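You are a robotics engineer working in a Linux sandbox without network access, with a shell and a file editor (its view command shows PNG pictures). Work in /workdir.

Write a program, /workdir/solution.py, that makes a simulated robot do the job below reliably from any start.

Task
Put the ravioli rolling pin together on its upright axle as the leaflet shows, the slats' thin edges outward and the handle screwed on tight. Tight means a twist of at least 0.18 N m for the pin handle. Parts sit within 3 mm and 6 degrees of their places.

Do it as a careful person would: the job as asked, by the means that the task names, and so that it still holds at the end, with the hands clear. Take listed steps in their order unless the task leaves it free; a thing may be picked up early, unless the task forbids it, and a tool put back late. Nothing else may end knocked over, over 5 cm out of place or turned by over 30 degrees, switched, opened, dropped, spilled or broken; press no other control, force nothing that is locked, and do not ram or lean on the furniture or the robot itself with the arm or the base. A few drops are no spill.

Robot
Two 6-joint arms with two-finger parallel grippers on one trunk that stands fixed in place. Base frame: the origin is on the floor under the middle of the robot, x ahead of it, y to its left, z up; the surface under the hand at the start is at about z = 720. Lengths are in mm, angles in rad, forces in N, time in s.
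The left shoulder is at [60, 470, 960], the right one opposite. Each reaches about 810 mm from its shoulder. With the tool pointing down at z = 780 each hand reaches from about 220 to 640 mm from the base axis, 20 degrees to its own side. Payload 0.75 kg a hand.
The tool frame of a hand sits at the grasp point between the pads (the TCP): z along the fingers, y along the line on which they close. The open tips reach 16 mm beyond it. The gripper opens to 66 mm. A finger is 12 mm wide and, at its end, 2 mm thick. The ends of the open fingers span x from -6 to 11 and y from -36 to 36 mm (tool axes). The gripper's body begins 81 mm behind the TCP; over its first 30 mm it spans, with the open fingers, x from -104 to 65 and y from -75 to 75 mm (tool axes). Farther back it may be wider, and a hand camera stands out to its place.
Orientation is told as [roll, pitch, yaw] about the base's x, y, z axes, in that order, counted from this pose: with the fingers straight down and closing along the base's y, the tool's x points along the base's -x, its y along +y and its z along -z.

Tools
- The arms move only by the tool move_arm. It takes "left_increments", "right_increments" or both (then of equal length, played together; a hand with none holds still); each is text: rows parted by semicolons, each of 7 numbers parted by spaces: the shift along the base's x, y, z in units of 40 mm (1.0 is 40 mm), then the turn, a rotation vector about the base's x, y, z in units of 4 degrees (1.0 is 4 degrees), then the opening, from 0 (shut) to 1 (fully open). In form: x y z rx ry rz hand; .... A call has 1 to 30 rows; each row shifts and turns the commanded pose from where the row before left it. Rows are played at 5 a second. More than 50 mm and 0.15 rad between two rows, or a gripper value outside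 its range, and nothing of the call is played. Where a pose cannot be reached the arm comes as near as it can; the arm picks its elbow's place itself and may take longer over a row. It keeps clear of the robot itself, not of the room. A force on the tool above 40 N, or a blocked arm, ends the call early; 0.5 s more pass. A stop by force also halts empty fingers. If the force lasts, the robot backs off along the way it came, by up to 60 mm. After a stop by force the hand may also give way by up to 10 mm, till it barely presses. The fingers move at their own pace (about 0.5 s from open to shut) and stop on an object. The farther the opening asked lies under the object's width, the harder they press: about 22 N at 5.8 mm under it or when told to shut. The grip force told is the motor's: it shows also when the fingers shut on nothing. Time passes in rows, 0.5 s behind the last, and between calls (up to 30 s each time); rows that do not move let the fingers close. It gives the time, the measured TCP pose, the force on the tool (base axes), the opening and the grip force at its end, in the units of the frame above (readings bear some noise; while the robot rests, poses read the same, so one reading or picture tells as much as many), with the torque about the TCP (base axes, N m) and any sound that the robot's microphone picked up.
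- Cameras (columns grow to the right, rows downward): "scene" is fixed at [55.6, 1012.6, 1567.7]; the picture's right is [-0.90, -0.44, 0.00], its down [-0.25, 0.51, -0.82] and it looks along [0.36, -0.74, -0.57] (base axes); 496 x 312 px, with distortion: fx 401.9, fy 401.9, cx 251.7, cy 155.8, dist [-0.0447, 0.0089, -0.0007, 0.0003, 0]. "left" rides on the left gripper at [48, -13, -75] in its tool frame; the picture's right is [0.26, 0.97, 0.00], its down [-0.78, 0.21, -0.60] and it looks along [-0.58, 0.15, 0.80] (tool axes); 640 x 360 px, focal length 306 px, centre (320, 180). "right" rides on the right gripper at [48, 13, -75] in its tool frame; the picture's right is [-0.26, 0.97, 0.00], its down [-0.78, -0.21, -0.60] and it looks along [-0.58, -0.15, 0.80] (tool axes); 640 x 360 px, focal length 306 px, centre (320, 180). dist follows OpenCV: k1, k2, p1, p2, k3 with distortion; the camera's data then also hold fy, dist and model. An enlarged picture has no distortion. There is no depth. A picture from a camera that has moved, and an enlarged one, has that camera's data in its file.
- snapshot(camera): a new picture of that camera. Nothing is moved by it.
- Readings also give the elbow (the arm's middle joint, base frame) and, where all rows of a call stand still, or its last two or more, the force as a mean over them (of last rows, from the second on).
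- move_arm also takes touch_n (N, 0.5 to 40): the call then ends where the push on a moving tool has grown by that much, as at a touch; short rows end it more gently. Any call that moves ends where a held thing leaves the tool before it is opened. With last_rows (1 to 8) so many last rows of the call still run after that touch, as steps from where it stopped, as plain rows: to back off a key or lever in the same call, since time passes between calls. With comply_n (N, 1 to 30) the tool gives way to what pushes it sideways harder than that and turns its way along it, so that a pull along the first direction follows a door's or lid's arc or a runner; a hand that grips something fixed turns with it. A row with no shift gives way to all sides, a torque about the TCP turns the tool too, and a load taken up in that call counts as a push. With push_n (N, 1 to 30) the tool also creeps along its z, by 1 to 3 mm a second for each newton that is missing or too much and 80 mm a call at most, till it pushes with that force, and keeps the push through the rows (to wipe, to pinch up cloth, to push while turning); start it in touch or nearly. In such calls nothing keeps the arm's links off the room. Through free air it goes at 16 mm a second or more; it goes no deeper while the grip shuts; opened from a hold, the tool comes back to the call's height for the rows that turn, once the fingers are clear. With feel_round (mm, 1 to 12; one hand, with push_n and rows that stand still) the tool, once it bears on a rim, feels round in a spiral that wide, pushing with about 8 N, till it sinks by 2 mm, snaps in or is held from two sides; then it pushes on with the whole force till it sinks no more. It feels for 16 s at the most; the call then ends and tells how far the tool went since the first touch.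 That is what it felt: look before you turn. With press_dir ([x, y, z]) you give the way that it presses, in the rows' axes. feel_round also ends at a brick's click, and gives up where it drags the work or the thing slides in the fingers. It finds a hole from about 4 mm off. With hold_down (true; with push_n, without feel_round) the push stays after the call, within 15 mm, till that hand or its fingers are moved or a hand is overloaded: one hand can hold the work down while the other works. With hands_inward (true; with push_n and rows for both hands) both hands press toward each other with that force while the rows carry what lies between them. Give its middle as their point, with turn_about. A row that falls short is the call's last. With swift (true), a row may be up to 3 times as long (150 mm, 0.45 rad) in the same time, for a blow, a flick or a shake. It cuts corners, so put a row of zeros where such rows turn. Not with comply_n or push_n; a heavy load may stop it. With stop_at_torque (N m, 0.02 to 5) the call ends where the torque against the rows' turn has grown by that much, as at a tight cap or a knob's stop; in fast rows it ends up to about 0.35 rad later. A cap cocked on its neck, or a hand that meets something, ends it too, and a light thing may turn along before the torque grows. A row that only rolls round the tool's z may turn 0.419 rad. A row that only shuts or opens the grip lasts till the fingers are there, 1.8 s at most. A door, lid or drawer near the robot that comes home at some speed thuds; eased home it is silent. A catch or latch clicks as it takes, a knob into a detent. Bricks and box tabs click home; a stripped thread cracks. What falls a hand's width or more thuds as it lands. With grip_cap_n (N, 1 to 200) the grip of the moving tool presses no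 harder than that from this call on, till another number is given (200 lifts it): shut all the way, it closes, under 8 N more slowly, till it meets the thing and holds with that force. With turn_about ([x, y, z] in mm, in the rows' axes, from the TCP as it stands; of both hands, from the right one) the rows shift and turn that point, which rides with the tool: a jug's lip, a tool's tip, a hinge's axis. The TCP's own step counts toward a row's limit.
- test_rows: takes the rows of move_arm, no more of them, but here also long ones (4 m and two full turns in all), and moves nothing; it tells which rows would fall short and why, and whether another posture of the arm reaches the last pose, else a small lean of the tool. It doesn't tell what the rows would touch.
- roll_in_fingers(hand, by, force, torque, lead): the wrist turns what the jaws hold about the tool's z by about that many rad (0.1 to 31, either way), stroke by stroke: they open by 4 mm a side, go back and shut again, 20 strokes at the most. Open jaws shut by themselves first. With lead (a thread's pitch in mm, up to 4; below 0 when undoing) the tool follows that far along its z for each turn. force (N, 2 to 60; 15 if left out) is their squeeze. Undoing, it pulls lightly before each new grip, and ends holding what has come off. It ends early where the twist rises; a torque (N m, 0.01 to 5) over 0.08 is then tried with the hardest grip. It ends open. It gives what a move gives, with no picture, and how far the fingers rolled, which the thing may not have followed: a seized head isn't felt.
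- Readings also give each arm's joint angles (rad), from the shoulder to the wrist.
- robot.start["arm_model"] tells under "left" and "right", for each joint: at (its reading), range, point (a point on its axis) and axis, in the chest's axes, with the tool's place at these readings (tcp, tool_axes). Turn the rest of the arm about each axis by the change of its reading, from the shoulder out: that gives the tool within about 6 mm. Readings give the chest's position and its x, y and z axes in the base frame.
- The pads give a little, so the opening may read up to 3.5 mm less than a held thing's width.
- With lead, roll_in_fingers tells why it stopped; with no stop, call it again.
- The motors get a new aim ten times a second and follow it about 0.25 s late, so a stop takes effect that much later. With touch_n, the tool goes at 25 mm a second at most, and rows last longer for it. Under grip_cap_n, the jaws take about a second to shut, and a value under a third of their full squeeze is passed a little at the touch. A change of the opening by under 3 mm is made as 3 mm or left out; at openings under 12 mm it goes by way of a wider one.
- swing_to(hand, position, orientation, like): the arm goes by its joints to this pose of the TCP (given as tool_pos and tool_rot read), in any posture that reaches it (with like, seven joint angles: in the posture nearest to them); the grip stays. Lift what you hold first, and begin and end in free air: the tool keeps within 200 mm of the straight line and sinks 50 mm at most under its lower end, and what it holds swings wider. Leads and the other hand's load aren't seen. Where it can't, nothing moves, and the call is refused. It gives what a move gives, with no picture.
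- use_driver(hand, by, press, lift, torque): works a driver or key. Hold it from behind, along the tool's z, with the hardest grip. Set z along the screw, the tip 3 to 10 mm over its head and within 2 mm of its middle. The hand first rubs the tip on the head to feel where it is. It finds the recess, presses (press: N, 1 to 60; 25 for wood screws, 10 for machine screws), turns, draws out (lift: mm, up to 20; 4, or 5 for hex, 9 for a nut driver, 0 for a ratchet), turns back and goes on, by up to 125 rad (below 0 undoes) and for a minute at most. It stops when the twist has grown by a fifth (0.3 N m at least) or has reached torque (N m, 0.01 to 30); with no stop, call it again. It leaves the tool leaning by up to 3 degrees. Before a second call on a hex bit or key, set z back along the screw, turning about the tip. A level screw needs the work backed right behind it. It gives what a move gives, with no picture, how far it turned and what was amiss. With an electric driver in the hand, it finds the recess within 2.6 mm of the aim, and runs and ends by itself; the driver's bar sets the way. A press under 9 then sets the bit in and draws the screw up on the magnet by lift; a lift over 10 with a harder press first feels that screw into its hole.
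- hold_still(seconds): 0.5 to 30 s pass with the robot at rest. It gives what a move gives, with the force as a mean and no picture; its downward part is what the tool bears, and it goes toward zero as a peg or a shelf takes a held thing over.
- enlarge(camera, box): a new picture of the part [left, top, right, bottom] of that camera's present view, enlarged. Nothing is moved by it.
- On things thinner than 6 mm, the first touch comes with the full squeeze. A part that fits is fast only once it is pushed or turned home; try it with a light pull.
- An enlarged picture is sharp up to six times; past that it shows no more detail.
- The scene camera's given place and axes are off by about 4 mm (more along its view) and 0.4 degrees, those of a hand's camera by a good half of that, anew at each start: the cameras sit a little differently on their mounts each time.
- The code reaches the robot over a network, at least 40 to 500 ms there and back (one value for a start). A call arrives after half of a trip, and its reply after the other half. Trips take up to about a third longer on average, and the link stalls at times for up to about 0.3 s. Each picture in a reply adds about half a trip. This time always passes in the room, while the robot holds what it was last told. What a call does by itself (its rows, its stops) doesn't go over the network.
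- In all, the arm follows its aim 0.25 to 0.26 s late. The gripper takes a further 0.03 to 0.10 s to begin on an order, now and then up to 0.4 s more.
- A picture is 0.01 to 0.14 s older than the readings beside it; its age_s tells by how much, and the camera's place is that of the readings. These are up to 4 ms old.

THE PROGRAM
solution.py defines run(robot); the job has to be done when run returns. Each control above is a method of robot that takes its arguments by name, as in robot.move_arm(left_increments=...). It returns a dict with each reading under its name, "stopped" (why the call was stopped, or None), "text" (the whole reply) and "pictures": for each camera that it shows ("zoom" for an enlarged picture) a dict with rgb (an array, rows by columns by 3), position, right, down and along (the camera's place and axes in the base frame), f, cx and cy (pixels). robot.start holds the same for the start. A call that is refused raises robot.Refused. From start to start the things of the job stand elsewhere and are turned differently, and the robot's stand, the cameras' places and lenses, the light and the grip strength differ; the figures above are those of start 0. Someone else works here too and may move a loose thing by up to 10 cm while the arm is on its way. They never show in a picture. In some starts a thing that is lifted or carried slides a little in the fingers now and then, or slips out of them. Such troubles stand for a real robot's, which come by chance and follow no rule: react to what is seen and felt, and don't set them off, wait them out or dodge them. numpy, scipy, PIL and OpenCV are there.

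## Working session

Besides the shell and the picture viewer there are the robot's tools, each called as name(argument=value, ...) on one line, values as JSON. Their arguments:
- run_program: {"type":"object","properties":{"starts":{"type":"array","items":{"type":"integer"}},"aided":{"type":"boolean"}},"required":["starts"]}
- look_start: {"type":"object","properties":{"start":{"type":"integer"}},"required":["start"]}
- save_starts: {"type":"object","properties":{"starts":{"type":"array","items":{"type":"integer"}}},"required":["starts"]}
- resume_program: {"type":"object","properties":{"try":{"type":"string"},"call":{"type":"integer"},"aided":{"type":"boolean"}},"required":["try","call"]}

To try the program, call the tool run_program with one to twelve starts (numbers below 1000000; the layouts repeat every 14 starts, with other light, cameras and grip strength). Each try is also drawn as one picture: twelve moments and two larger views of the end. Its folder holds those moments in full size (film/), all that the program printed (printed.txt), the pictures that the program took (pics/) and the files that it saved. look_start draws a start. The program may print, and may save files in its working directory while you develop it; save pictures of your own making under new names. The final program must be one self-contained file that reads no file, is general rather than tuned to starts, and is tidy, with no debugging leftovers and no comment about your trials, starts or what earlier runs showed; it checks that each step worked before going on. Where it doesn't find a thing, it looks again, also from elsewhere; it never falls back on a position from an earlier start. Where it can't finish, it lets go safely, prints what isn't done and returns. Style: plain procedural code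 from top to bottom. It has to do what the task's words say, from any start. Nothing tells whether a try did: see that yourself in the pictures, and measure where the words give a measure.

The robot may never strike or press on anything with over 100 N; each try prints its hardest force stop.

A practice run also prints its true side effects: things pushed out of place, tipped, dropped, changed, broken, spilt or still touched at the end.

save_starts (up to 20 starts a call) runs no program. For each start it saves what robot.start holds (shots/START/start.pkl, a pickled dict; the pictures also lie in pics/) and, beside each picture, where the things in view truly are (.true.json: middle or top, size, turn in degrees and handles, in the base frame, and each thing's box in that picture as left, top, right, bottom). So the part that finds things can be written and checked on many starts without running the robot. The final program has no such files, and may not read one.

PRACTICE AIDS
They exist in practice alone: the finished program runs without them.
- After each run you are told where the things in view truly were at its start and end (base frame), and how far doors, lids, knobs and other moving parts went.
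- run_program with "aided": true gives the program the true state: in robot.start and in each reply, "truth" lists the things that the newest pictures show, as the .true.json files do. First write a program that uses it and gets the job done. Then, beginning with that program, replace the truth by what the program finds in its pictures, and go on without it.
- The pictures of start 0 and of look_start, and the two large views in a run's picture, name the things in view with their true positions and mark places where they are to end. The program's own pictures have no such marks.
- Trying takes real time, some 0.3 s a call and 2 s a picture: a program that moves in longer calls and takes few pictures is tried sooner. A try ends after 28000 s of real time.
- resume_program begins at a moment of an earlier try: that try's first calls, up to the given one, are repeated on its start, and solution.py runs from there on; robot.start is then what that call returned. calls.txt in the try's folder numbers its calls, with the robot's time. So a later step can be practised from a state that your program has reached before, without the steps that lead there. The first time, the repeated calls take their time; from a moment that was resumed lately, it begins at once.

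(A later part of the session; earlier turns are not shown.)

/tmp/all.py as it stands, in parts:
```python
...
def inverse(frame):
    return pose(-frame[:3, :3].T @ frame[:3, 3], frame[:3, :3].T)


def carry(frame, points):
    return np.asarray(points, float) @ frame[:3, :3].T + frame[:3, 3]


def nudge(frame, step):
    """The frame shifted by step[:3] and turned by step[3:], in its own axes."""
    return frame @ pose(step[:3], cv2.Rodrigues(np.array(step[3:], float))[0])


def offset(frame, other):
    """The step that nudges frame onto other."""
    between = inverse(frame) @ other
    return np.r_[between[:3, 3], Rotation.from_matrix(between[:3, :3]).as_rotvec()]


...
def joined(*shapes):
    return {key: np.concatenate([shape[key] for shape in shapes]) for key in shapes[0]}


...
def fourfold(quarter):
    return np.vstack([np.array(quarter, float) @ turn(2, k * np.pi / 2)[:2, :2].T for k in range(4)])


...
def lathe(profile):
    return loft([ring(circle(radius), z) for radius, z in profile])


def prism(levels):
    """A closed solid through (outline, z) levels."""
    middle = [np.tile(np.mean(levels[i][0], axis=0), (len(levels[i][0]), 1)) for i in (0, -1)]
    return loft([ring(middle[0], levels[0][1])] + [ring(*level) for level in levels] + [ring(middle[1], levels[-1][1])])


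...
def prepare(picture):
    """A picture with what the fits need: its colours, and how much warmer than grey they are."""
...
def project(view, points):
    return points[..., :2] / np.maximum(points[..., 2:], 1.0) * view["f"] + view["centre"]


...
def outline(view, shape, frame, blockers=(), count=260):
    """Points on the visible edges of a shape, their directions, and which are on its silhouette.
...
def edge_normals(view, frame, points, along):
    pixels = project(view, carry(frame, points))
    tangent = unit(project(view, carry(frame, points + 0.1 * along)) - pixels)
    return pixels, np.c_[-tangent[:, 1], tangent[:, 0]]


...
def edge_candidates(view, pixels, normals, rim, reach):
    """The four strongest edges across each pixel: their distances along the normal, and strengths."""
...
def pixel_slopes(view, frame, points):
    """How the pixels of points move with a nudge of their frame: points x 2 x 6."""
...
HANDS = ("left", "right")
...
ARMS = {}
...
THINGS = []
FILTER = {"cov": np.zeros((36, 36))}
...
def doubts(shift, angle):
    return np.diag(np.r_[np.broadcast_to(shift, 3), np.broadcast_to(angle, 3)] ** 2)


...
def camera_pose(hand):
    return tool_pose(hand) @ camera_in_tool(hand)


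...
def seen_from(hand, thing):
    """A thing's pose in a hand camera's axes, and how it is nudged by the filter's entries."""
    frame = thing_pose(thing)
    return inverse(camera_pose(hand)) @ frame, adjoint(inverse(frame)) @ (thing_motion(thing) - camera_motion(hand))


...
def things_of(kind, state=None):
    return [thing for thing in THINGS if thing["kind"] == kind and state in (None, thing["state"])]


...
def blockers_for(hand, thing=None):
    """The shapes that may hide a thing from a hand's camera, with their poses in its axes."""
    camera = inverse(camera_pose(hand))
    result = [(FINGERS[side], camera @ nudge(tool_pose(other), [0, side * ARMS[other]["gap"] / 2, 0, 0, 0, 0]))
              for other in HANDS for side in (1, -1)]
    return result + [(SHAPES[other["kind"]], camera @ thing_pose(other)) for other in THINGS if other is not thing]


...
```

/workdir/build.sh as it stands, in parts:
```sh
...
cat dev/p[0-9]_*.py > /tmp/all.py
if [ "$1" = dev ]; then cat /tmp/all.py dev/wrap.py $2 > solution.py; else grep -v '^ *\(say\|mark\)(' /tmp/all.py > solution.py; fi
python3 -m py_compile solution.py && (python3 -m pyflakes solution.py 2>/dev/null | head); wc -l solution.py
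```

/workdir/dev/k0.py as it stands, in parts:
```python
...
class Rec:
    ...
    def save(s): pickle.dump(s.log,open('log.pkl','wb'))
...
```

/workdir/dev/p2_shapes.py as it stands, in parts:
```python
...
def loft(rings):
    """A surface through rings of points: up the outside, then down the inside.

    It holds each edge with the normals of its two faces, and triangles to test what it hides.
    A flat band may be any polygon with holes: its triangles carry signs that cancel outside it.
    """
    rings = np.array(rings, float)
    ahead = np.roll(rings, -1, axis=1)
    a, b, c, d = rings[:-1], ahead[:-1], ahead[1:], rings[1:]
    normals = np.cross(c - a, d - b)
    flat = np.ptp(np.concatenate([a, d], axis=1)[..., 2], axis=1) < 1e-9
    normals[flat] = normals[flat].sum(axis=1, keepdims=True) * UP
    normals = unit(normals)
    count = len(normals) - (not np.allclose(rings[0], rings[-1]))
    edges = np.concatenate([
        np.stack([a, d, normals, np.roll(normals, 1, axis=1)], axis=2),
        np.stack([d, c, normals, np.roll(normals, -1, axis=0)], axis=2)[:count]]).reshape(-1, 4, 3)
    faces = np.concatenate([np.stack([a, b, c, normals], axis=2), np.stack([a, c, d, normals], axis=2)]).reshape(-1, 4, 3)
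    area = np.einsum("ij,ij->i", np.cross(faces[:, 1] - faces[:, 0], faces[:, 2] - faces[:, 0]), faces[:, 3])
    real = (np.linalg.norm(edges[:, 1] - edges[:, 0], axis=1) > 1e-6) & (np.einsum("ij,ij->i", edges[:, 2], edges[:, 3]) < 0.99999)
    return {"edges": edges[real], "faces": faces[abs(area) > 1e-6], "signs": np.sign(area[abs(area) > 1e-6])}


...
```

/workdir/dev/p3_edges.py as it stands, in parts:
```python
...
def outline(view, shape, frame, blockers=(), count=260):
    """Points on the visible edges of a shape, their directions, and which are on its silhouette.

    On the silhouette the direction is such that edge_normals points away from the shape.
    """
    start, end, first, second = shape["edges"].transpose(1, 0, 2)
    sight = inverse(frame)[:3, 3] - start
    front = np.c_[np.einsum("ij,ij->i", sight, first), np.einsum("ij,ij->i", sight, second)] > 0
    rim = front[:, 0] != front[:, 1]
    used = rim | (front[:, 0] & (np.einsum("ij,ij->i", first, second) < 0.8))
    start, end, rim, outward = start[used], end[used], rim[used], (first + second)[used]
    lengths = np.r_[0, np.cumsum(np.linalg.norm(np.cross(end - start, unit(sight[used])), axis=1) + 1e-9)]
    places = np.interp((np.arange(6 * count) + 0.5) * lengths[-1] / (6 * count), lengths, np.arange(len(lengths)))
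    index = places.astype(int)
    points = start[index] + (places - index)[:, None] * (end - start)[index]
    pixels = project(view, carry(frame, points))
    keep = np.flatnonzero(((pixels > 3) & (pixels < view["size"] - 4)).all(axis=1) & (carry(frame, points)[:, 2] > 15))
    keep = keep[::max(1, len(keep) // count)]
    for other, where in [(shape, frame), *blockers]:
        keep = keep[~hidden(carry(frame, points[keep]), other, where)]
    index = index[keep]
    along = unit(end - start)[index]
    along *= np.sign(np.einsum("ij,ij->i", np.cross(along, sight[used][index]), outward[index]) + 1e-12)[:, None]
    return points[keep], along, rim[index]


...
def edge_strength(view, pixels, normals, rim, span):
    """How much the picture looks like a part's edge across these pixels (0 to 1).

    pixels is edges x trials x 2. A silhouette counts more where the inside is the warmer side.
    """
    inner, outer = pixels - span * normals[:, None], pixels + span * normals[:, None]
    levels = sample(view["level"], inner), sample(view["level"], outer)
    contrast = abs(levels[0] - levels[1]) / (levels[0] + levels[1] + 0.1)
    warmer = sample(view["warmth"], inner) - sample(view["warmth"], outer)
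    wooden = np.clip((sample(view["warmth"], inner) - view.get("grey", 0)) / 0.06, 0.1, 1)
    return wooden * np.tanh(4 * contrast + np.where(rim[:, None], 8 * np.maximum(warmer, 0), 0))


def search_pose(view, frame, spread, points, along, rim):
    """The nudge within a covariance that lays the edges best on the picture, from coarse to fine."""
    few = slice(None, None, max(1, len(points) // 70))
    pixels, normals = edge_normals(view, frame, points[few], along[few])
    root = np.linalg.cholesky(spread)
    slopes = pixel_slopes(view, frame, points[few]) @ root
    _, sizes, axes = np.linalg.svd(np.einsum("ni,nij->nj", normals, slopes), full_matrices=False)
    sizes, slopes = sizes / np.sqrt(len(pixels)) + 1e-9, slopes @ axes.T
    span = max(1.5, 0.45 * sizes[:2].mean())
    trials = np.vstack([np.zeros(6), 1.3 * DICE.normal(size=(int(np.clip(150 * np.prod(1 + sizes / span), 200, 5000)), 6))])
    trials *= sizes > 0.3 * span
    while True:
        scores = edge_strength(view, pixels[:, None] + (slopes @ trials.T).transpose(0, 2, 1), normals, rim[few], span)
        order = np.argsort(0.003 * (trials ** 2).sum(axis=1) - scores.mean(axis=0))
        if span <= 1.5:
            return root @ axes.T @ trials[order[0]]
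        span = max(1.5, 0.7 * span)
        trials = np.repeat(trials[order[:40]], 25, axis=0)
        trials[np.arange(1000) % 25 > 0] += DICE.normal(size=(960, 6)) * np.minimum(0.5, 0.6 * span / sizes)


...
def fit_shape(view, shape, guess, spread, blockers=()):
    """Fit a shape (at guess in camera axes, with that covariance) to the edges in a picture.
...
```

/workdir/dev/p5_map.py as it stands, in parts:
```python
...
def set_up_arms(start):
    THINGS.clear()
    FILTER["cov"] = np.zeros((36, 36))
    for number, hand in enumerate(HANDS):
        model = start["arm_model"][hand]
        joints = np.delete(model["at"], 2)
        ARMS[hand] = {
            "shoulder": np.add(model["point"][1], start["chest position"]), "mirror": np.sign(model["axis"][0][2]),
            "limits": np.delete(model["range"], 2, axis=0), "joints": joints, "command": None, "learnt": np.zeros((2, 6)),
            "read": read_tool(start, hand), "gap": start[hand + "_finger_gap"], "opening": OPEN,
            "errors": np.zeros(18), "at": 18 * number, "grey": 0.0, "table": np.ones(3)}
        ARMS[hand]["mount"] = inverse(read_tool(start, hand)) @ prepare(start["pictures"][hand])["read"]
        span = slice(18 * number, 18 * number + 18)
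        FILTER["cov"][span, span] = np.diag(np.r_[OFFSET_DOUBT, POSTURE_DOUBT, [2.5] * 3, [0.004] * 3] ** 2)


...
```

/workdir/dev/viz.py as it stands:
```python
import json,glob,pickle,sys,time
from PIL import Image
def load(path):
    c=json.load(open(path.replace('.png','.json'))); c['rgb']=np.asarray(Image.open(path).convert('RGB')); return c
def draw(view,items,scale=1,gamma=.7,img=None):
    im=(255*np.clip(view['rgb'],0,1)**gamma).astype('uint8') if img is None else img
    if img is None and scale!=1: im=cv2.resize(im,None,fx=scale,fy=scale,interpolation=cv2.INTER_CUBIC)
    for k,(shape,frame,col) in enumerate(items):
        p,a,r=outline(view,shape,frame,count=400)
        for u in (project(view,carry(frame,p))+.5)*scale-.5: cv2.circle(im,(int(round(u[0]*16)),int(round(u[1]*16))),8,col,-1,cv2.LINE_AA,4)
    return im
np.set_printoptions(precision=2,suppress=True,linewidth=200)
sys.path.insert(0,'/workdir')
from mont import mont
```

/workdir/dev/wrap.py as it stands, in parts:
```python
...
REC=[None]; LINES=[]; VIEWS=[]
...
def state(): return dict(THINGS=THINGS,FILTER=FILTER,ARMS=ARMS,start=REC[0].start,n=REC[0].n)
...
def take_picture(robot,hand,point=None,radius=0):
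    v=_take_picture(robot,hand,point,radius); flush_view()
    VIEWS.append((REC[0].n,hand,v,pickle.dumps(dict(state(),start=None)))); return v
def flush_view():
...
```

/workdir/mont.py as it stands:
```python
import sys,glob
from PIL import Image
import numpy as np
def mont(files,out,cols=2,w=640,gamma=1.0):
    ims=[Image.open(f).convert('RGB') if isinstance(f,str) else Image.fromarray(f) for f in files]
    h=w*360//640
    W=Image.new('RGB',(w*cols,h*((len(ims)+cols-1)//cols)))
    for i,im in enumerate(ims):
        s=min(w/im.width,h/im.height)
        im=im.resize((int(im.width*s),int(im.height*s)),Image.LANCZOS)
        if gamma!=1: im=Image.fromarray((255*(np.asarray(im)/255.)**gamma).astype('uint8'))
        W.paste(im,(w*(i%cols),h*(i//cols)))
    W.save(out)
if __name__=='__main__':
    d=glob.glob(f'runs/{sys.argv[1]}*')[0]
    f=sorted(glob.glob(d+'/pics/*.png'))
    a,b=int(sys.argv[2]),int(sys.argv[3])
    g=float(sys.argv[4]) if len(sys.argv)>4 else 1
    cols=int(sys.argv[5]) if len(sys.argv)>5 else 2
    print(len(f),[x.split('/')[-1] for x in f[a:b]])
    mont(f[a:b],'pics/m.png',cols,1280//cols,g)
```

View /workdir/pics/m.png

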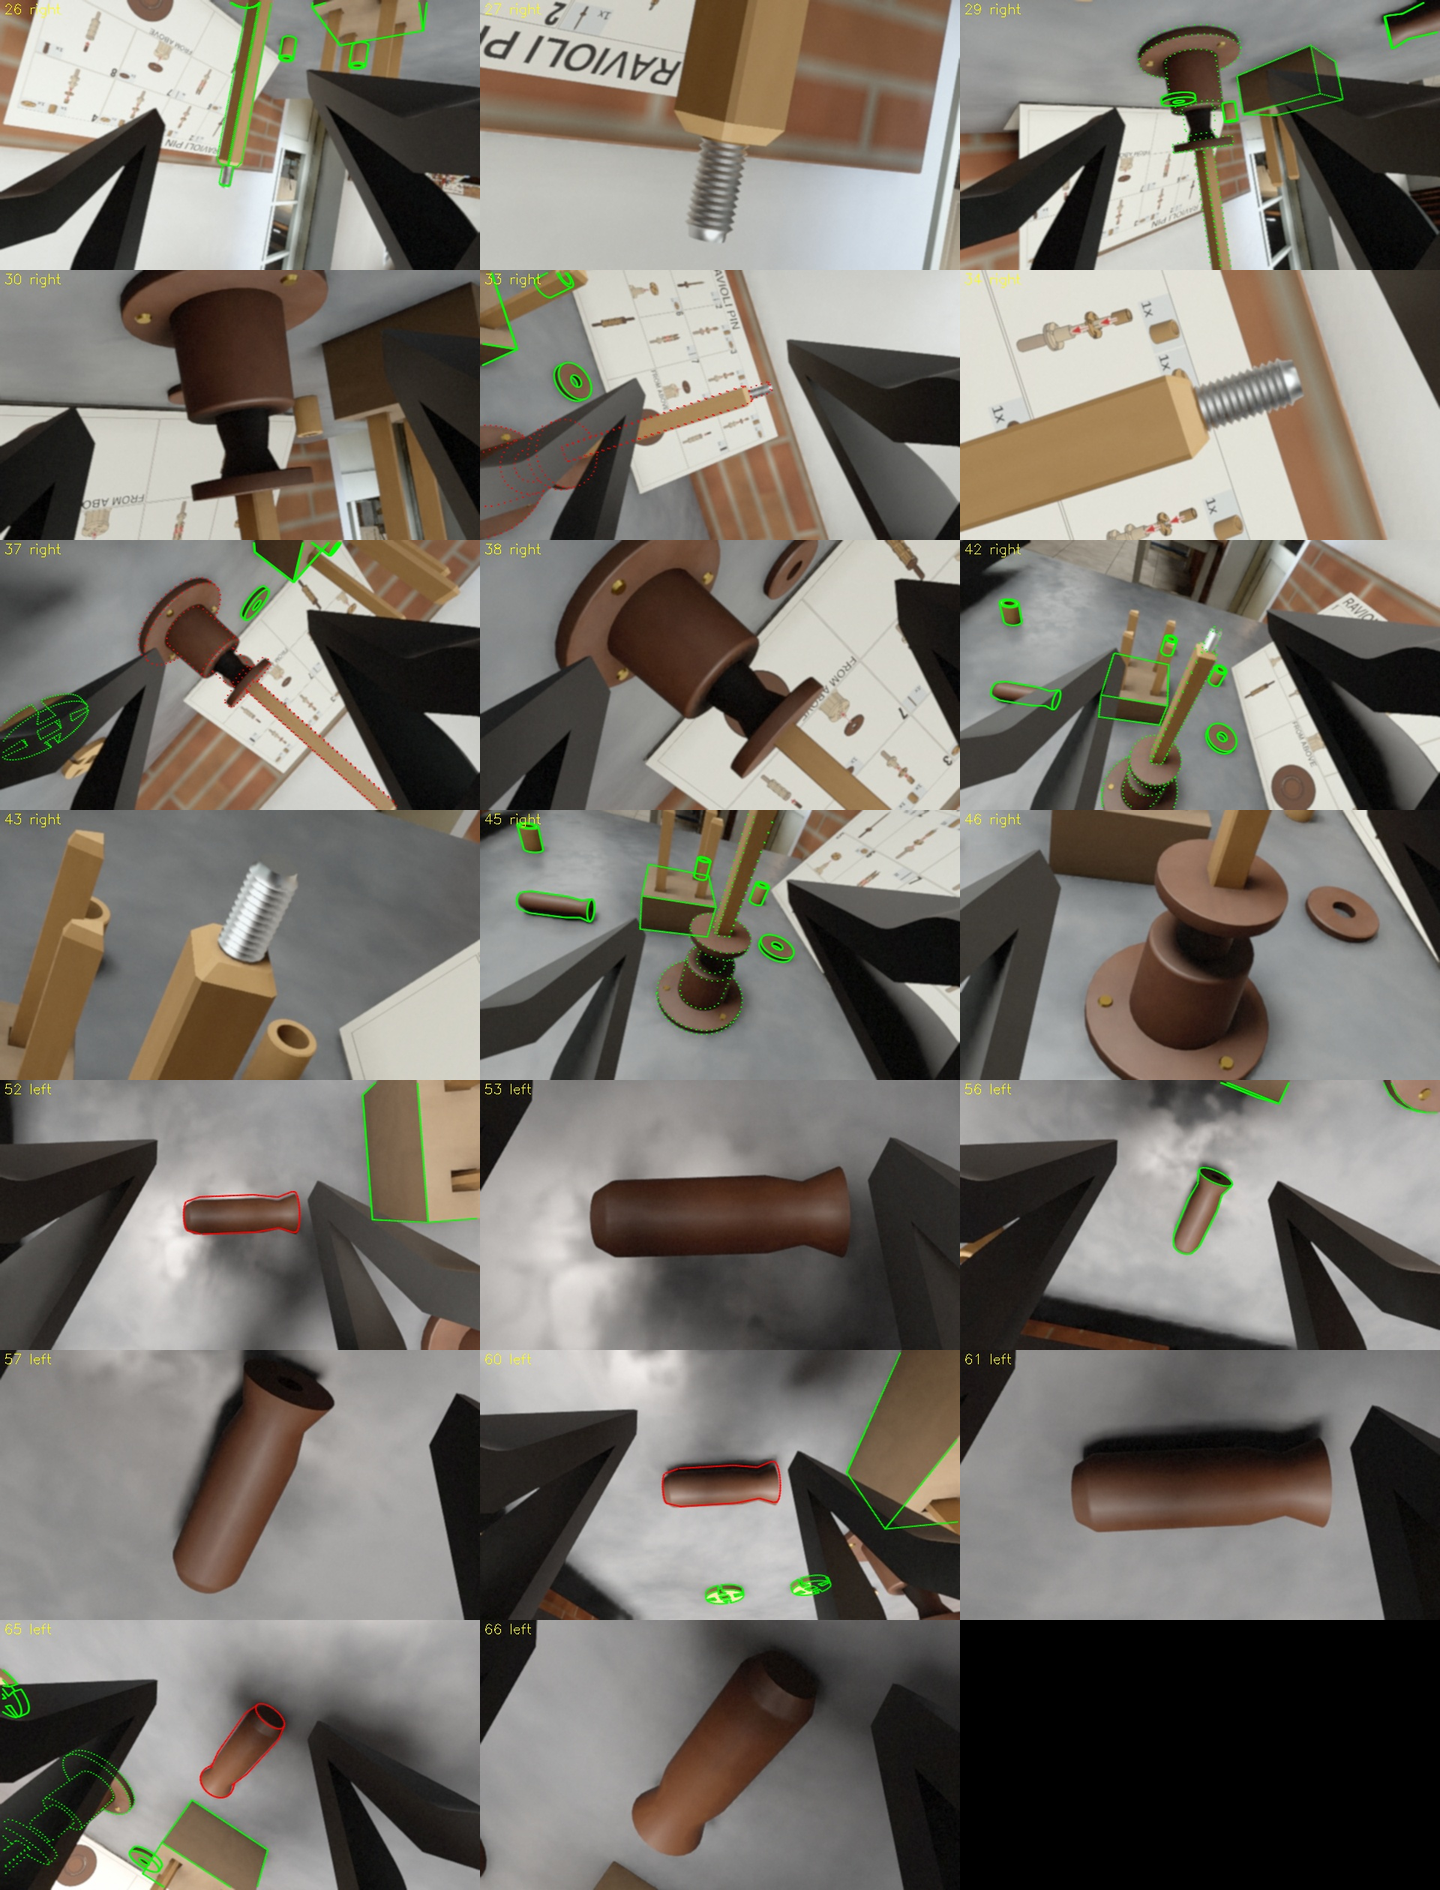

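```bash
cd /workdir && ls runs/010_start0/pics/*.png | head -3; cat > dev/lib.py <<'EOF'
import glob as _g
for _f in sorted(_g.glob('/workdir/dev/p[0-9]_*.py'))+['/workdir/dev/viz.py']: exec(compile(open(_f).read(),_f,'exec'))
def say(*a): print(*a)
def mark(n): pass
def at(run,n):
    """restore the state at picture n of a run; gives hand, view"""
    d=sorted(glob.glob('/workdir/runs/%s*'%run))[-1]; st=pickle.load(open(d+'/v%04d.pkl'%n,'rb'))
    THINGS[:]=st['THINGS']; FILTER.update(st['FILTER']); ARMS.update(st['ARMS'])
    if 'pic' in st: p=dict(st['pic'],rgb=cv2.imdecode(st['pic']['rgb'],1)); h=st['hand']
    else:
        f=glob.glob(d+'/pics/%03d_*.png'%n)[0]; p=load(f); h=min(HANDS,key=lambda h:np.linalg.norm(camera_pose(h)[:3,3]-p['position']))
    v=prepare(p); v['grey']=ARMS[h]['grey']; return h,v
def fit_params(make,p0,sd,items,rounds=(10,6,4,3,3),show=True):
    """items: (view, frame, spread, blockers)"""
    from scipy.spatial import cKDTree
    p=np.array(p0,float); frames=[it[1] for it in items]; n=len(p)
    for reach in rounds:
        sh=make(p); shs=[make(p+.05*e) for e in np.eye(n)]
        H=np.zeros((n+6*len(items),)*2); g=np.zeros(len(H)); H[:n,:n]=np.diag(1/np.square(sd)); g[:n]=(p0-p)/np.square(sd); rms=[]
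        for k,(v,f0,sp,bl) in enumerate(items):
            f=frames[k]; P,A,R=outline(v,sh,f,bl,600); u,N=edge_normals(v,f,P,A)
            pl,stg=edge_candidates(dict(v,grey=-1),u,N,R,reach); sup=stg/(1+(pl/(.5*reach))**2); j=sup.argmax(1); m=pl[np.arange(len(j)),j]; w=sup.max(1)/(1+(m/(.35*reach))**2)
            J=np.zeros((len(P),len(H))); J[:,n+6*k:n+6*k+6]=np.einsum('ni,nij->nj',N,pixel_slopes(v,f,P))
            e0=sh['edges']; d=e0[:,1]-e0[:,0]; t=np.clip(np.einsum('nej,ej->ne',P[:,None]-e0[:,0],d)/(d*d).sum(1),0,1)
            i=np.linalg.norm(P[:,None]-e0[:,0]-t[...,None]*d,axis=2).argmin(1); t=t[np.arange(len(i)),i][:,None]
            for a,s2 in enumerate(shs):
                e=s2['edges']
                if len(e)==len(e0): J[:,a]=np.einsum('ij,ij->i',project(v,carry(f,e[i,0]*(1-t)+e[i,1]*t))-u,N)/.05
            w=w*.3; H+=J.T@(w[:,None]*J); g+=J.T@(w*m); s=slice(n+6*k,n+6*k+6); H[s,s]+=np.linalg.inv(sp); g[s]+=np.linalg.solve(sp,offset(f,f0)); rms.append(np.median(abs(m)))
        x=np.linalg.solve(H,g); p=p+x[:n]; frames=[nudge(f,x[n+6*k:n+6*k+6]) for k,f in enumerate(frames)]
    print(p,'\n sd',np.sqrt(np.diag(np.linalg.inv(H))[:n]),'\n',np.array(rms))
    if show: mont([draw(it[0],[(make(p),f,(0,255,0))],gamma=.55) for it,f in zip(items,frames)],'pics/m.png',2,640)
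    return p,frames
def item(run,n,pick,extra=.3):
    h,v=at(run,n); t=pick(); g,S=seen_from(h,t); return v,g,S@FILTER['cov']@S.T+doubts(extra,.002),blockers_for(h,t)
EOF
cat > dev/t13.py <<'EOF'
exec(open('/workdir/dev/lib.py').read())
def handle(p): return lathe([(0,-40),(15,-40),(p[0],p[1]),(p[2],p[3]),(p[2],p[4]),(p[5],40),(0,40)])
fit_params(handle,[11,-28,13,-16,34,10],[3]*6,[item('010',n,lambda:things_of('handle')[0],1) for n in (53,57,61,66)],(14,10,6,4,3,3))
import shutil; shutil.copy('pics/m.png','pics/m2.png')
def axle(p):
    rb,hb,rc,hc,r1,r2,z2,r3,zf0,zf1,half,flat,z0,z1,top,rs,zs,rt=p
    shaft=fourfold([(half,-flat),(half,flat)])
    return joined(lathe([(0,0),(rb,0),(rb,hb),(rc,hb),(rc,hc),(r1,hc),(r2,z2),(r3,zf0),(29,zf0),(29,zf1),(0,zf1)]),
      prism([(shaft,zf1),(shaft,z0),(shaft*top/half,z1)]),lathe([(0,z1),(rs,z1),(rs,zs),(rt,270),(0,270)]))
fit_params(axle,[50,8,26,58,13,11,76,15,88,96,6.75,6.1,251,255,5,3.8,268.5,3],[3]*18,[item('010',n,lambda:things_of('axle')[0]) for n in (27,30,34,38,43,46,26,37)],(14,10,6,4,3,3))
EOF
python3 dev/t13.py
```

```text
runs/010_start0/pics/033_right.png
runs/010_start0/pics/035_zoom.png
runs/010_start0/pics/037_right.pngTraceback (most recent call last):
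  File "/workdir/dev/t13.py", line 3, in <module>
    fit_params(handle,[11,-28,13,-16,34,10],[3]*6,[item('010',n,lambda:things_of('handle')[0],1) for n in (53,57,61,66)],(14,10,6,4,3,3))
                                                   ~~~~^^^^^^^^^^^^^^^^^^^^^^^^^^^^^^^^^^^^^^^^^
  File "<string>", line 35, in item
  File "<string>", line 11, in at
IndexError: list index out of range
```

View /workdir/pics/m.png

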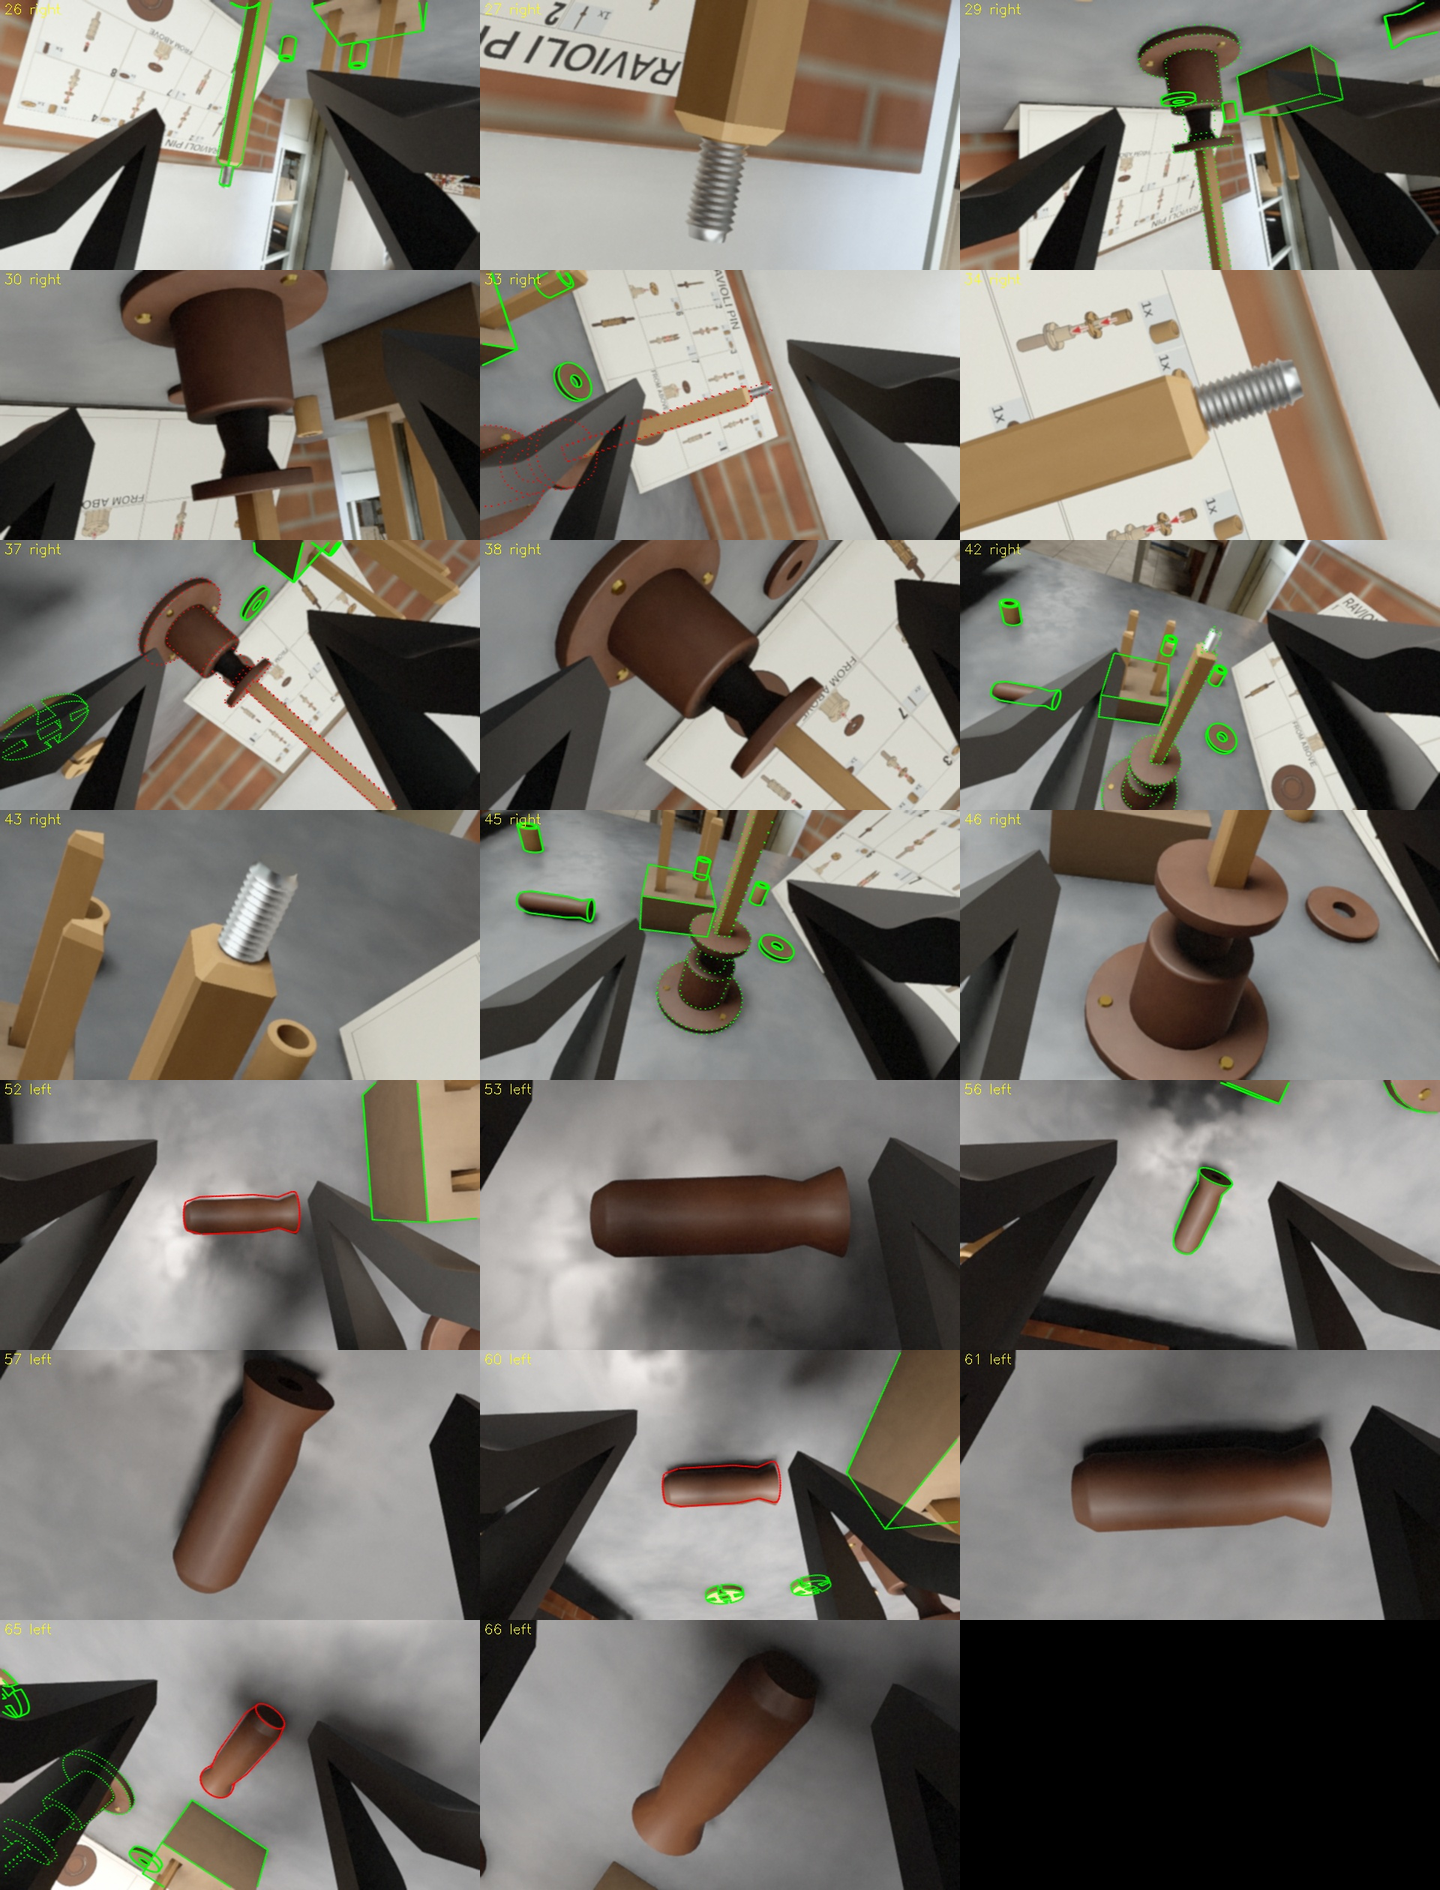

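View /workdir/pics/m2.png

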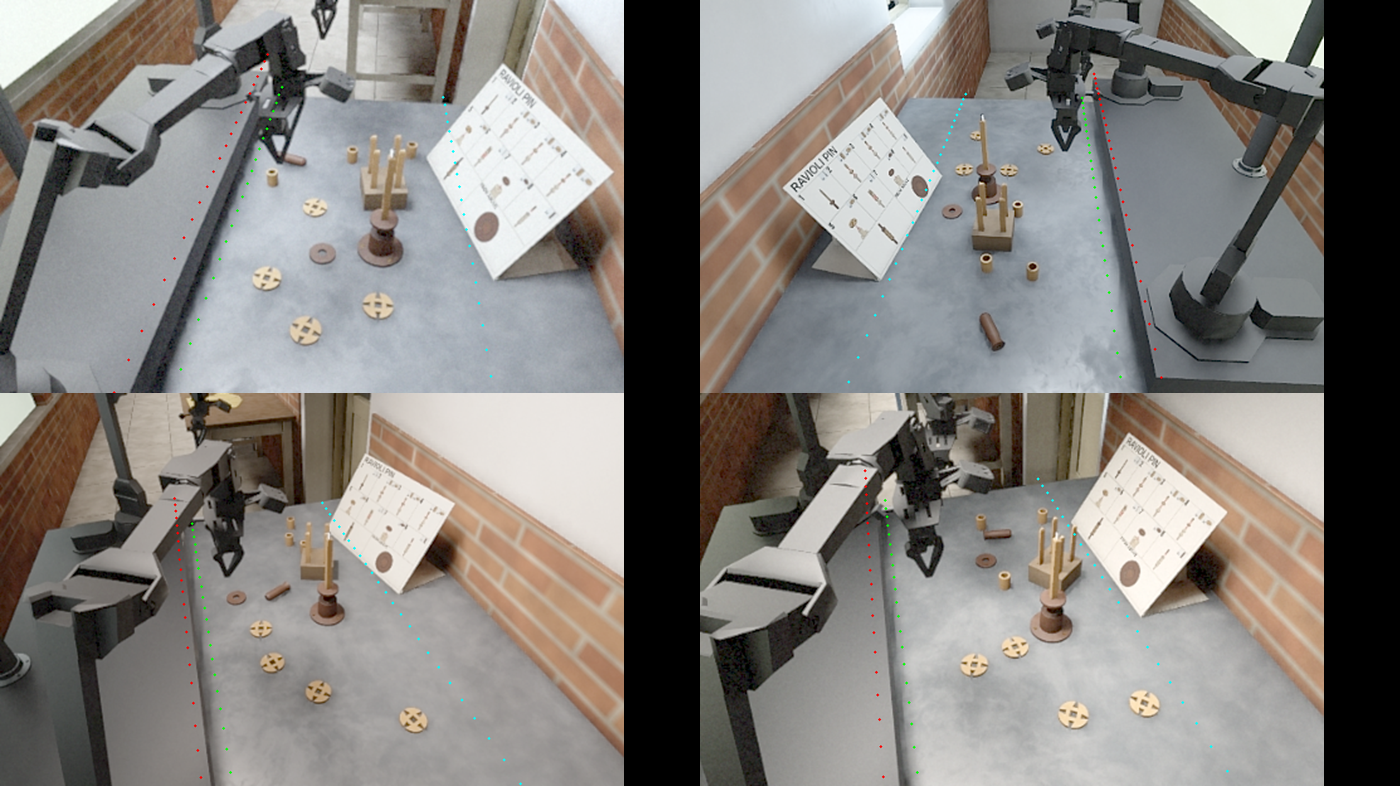

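```bash
cd /workdir && python3 - <<'EOF'
p='dev/lib.py'; s=open(p).read()
s=s.replace("f=glob.glob(d+'/pics/%03d_*.png'%n)[0];","f=sorted(glob.glob(d+'/pics/*.png'))[sorted(glob.glob(d+'/v*.pkl')).index(d+'/v%04d.pkl'%n)];")
open(p,'w').write(s)
p='dev/wrap.py'; s=open(p).read()
s=s.replace("VIEWS.append((REC[0].n,hand,v,pickle.dumps(dict(state(),start=None)))); return v","""pic=dict(list(REC[0].last['pictures'].values())[0]); pic['rgb']=cv2.imencode('.jpg',np.ascontiguousarray(pic['rgb']),[1,96,cv2.IMWRITE_JPEG_SAMPLING_FACTOR,cv2.IMWRITE_JPEG_SAMPLING_FACTOR_444])[1]
    st=dict(state(),start=None,pic=pic,hand=hand)
    VIEWS.append((REC[0].n,hand,v,pickle.dumps(st))); return v""")
open(p,'w').write(s)
EOF
df -h /workdir | tail -1; python3 dev/t13.py
```

```text
/dev/vda        252G  1.6G   80G   2% /Traceback (most recent call last):
  File "/workdir/dev/t13.py", line 3, in <module>
    fit_params(handle,[11,-28,13,-16,34,10],[3]*6,[item('010',n,lambda:things_of('handle')[0],1) for n in (53,57,61,66)],(14,10,6,4,3,3))
                                                   ~~~~^^^^^^^^^^^^^^^^^^^^^^^^^^^^^^^^^^^^^^^^^
  File "<string>", line 35, in item
  File "/workdir/dev/t13.py", line 3, in <lambda>
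    fit_params(handle,[11,-28,13,-16,34,10],[3]*6,[item('010',n,lambda:things_of('handle')[0],1) for n in (53,57,61,66)],(14,10,6,4,3,3))
                                                                       ~~~~~~~~~~~~~~~~~~~^^^
IndexError: list index out of range
```

```bash
cd /workdir && sed -i "s/^fit_params(handle/at('010',53); HF=dict(things_of('handle')[0])\nfit_params(handle/; s/lambda:things_of('handle')\[0\]/lambda:(things_of('handle') or [HF])[0]/" dev/t13.py && python3 dev/t13.py && python3 -c "
from PIL import Image
a=Image.open('pics/m.png');b=Image.open('pics/m2.png');c=Image.new('RGB',(1280,1080+720));c.paste(a,(0,0));c.paste(b,(0,1080));c.save('pics/m.png')"
```

```text
[ 10.53 -28.07  12.99 -16.1   33.88   9.49] 
 sd [0.05 0.16 0.02 0.32 0.13 0.07] 
 [0.08 0.11 0.17 0.16]
[ 49.94   7.54  26.85  57.28  13.59  10.5   76.51  15.16  89.01  96.08   6.63   6.71 252.12 255.39   4.71   3.79 268.61   3.19] 
 sd [0.08 0.12 0.08 0.15 0.22 0.17 0.67 0.35 0.17 0.16 0.03 0.03 0.18 0.1  0.07 0.04 0.44 0.17] 
 [0.6  0.67 0.43 0.38 0.96 0.51 0.28 0.25]
```

View /workdir/pics/m.png

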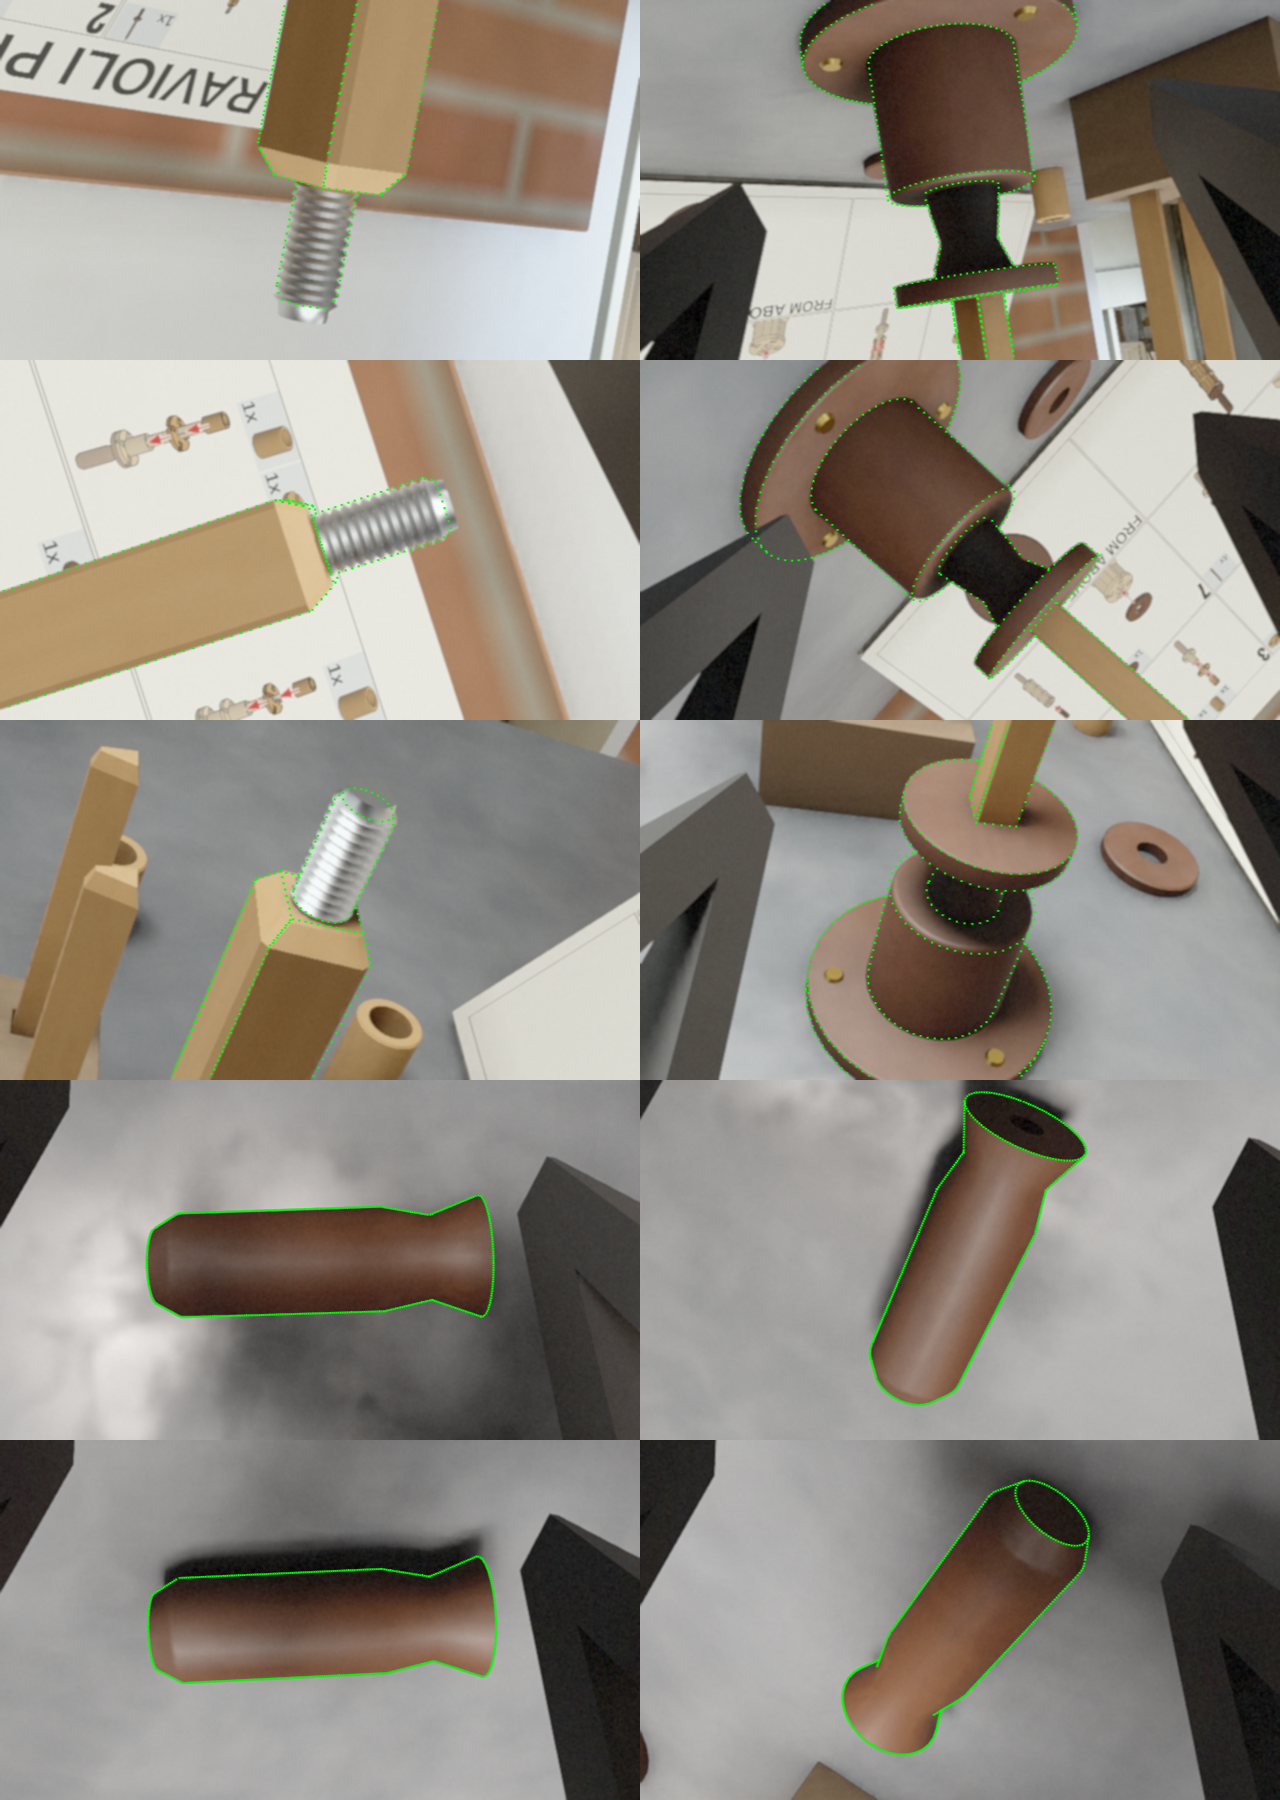

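```bash
cd /workdir && cat > dev/t13.py <<'EOF'
exec(open('/workdir/dev/lib.py').read())
def axle(p):
    half,z0,z1,top,rs,zs,rt=p; flat=half-.7
    shaft=fourfold([(half,-flat),(half,flat)])
    return joined(lathe([(0,0),(50,0),(50,7.6),(27,7.6),(27,57.3),(13,57.3),(13,64),(10.5,76),(15,88),(29,88),(29,96),(0,96)]),
      prism([(shaft,96),(shaft,z0),(shaft*top/half,z1)]),lathe([(0,z1),(rs,z1),(rs,zs),(rt,270),(0,270)]))
its=[list(item('010',n,lambda:things_of('axle')[0],.8)) for n in (27,34,43,38,30,46)]
for i in its[:3]: i[1]=nudge(i[1],[0,0,1.6,0,0,0])
p,fr=fit_params(axle,[6.9,251,254,4.9,3.8,269,3.1],[1]*7,its,(8,6,4,3,3,2))
for i,f in zip(its,fr): print(carry(inverse(i[1])@f,[0,0,255])-[0,0,255])
mont([draw(it[0],[(axle(p),f,(0,255,0))],2,gamma=.55)[y:y+450,x:x+800] for it,f,(x,y) in zip(its[:3],fr,((250,230),(300,150),(250,80)))],'pics/m.png',2,700)
EOF
python3 dev/t13.py
```

```text
[  6.98 250.54 254.15   4.45   3.82 268.32   2.95] 
 sd [0.03 0.15 0.11 0.11 0.04 0.39 0.16] 
 [1.57 1.24 0.53 0.41 0.56 0.68]
[0.03 0.56 0.06]
[-0.31 -0.1  -0.04]
[-0.64  0.37 -0.14]
[-0.67 -0.05  0.21]
[ 0.72 -0.14  0.82]
[ 0.18 -0.47  0.64]
```

View /workdir/pics/m.png

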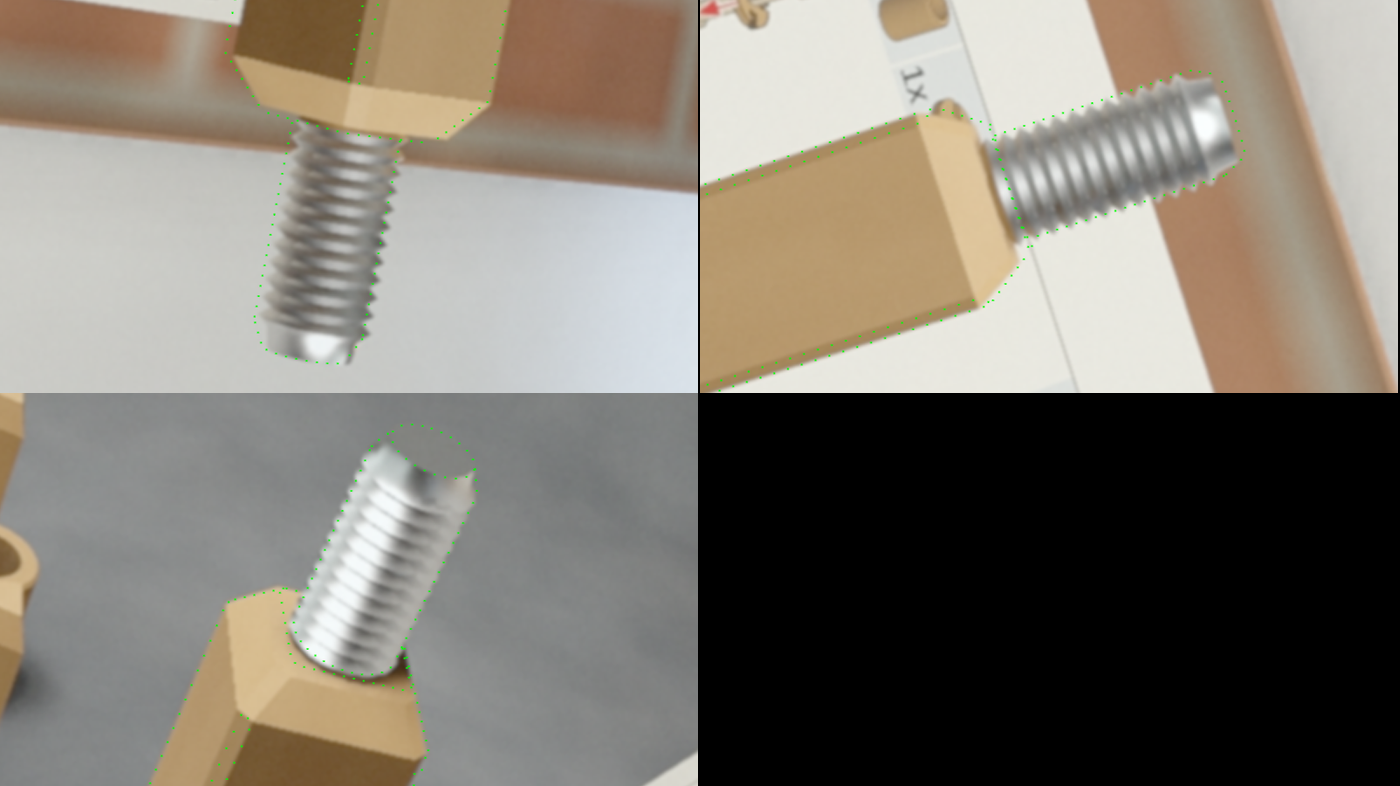

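```bash
cd /workdir && sed -i 's/first, second) < 0.8))/first, second) < 0.83))/; s|/ 0.06, 0.1, 1)|/ 0.06, 0.25, 1)|' dev/p3_edges.py && cat > dev/t13.py <<'EOF'
exec(open('/workdir/dev/lib.py').read())
def axle(p):
    half,z0,z1,top,rs,zs,rt,bev=p
    shaft=fourfold([(half,bev-half),(half,half-bev)]); t=fourfold([(top,bev-top),(top,top-bev)])
    return joined(lathe([(0,0),(50,0),(50,7.6),(27,7.6),(27,57.3),(13,57.3),(13,64),(10.5,76),(15,88),(29,88),(29,96),(0,96)]),
      prism([(shaft,96),(shaft,z0),(t,z1)]),lathe([(0,z1),(rs,z1),(rs,zs),(rt,270),(0,270)]))
p0=[6.8,250.6,253.7,4.6,3.8,268.4,3.0,.7]
its=[list(item('010',n,lambda:things_of('axle')[0],.8)) for n in (27,34,43,38,30,46)]
for i in its:
    i[2]=i[2]+doubts(0,[0,0,.03])
    fs=[fit_shape(dict(i[0],grey=-1),axle(p0),nudge(i[1],[0,0,1.2,0,0,0]),i[2],i[3]) for _ in range(4)]; f=max(fs,key=lambda f:f['share']); print(round(f['share'],2),offset(i[1],f['frame'])*[1,1,1,57,57,57]); i[1]=f['frame']
p,fr=fit_params(axle,p0,[1]*8,its,(4,3,3,2,2))
mont([draw(it[0],[(axle(p),f,(0,255,0))],2,gamma=.55)[y:y+450,x:x+800] for it,f,(x,y) in zip(its[:3],fr,((250,230),(300,150),(250,80)))],'pics/m.png',2,600)
EOF
python3 dev/t13.py
```

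```text
0.66 [ 0.06  0.63  1.7  -0.07  0.04  0.98]
0.61 [-0.24  1.05  0.88 -0.19 -0.01  0.14]
0.51 [-0.37  0.7   1.82  0.04 -0.11  0.34]
0.7 [-0.2   0.07  0.25  0.   -0.07  0.25]
0.7 [ 0.05 -0.41  0.89 -0.08  0.13  0.38]
0.58 [ 0.01 -0.4   0.78 -0.03 -0.03  0.15]
[  6.93 250.6  253.67   5.02   3.73 268.03   2.93   0.96] 
 sd [0.03 0.12 0.1  0.09 0.04 0.42 0.12 0.03] 
 [0.16 0.09 0.57 0.39 0.44 0.52]
```

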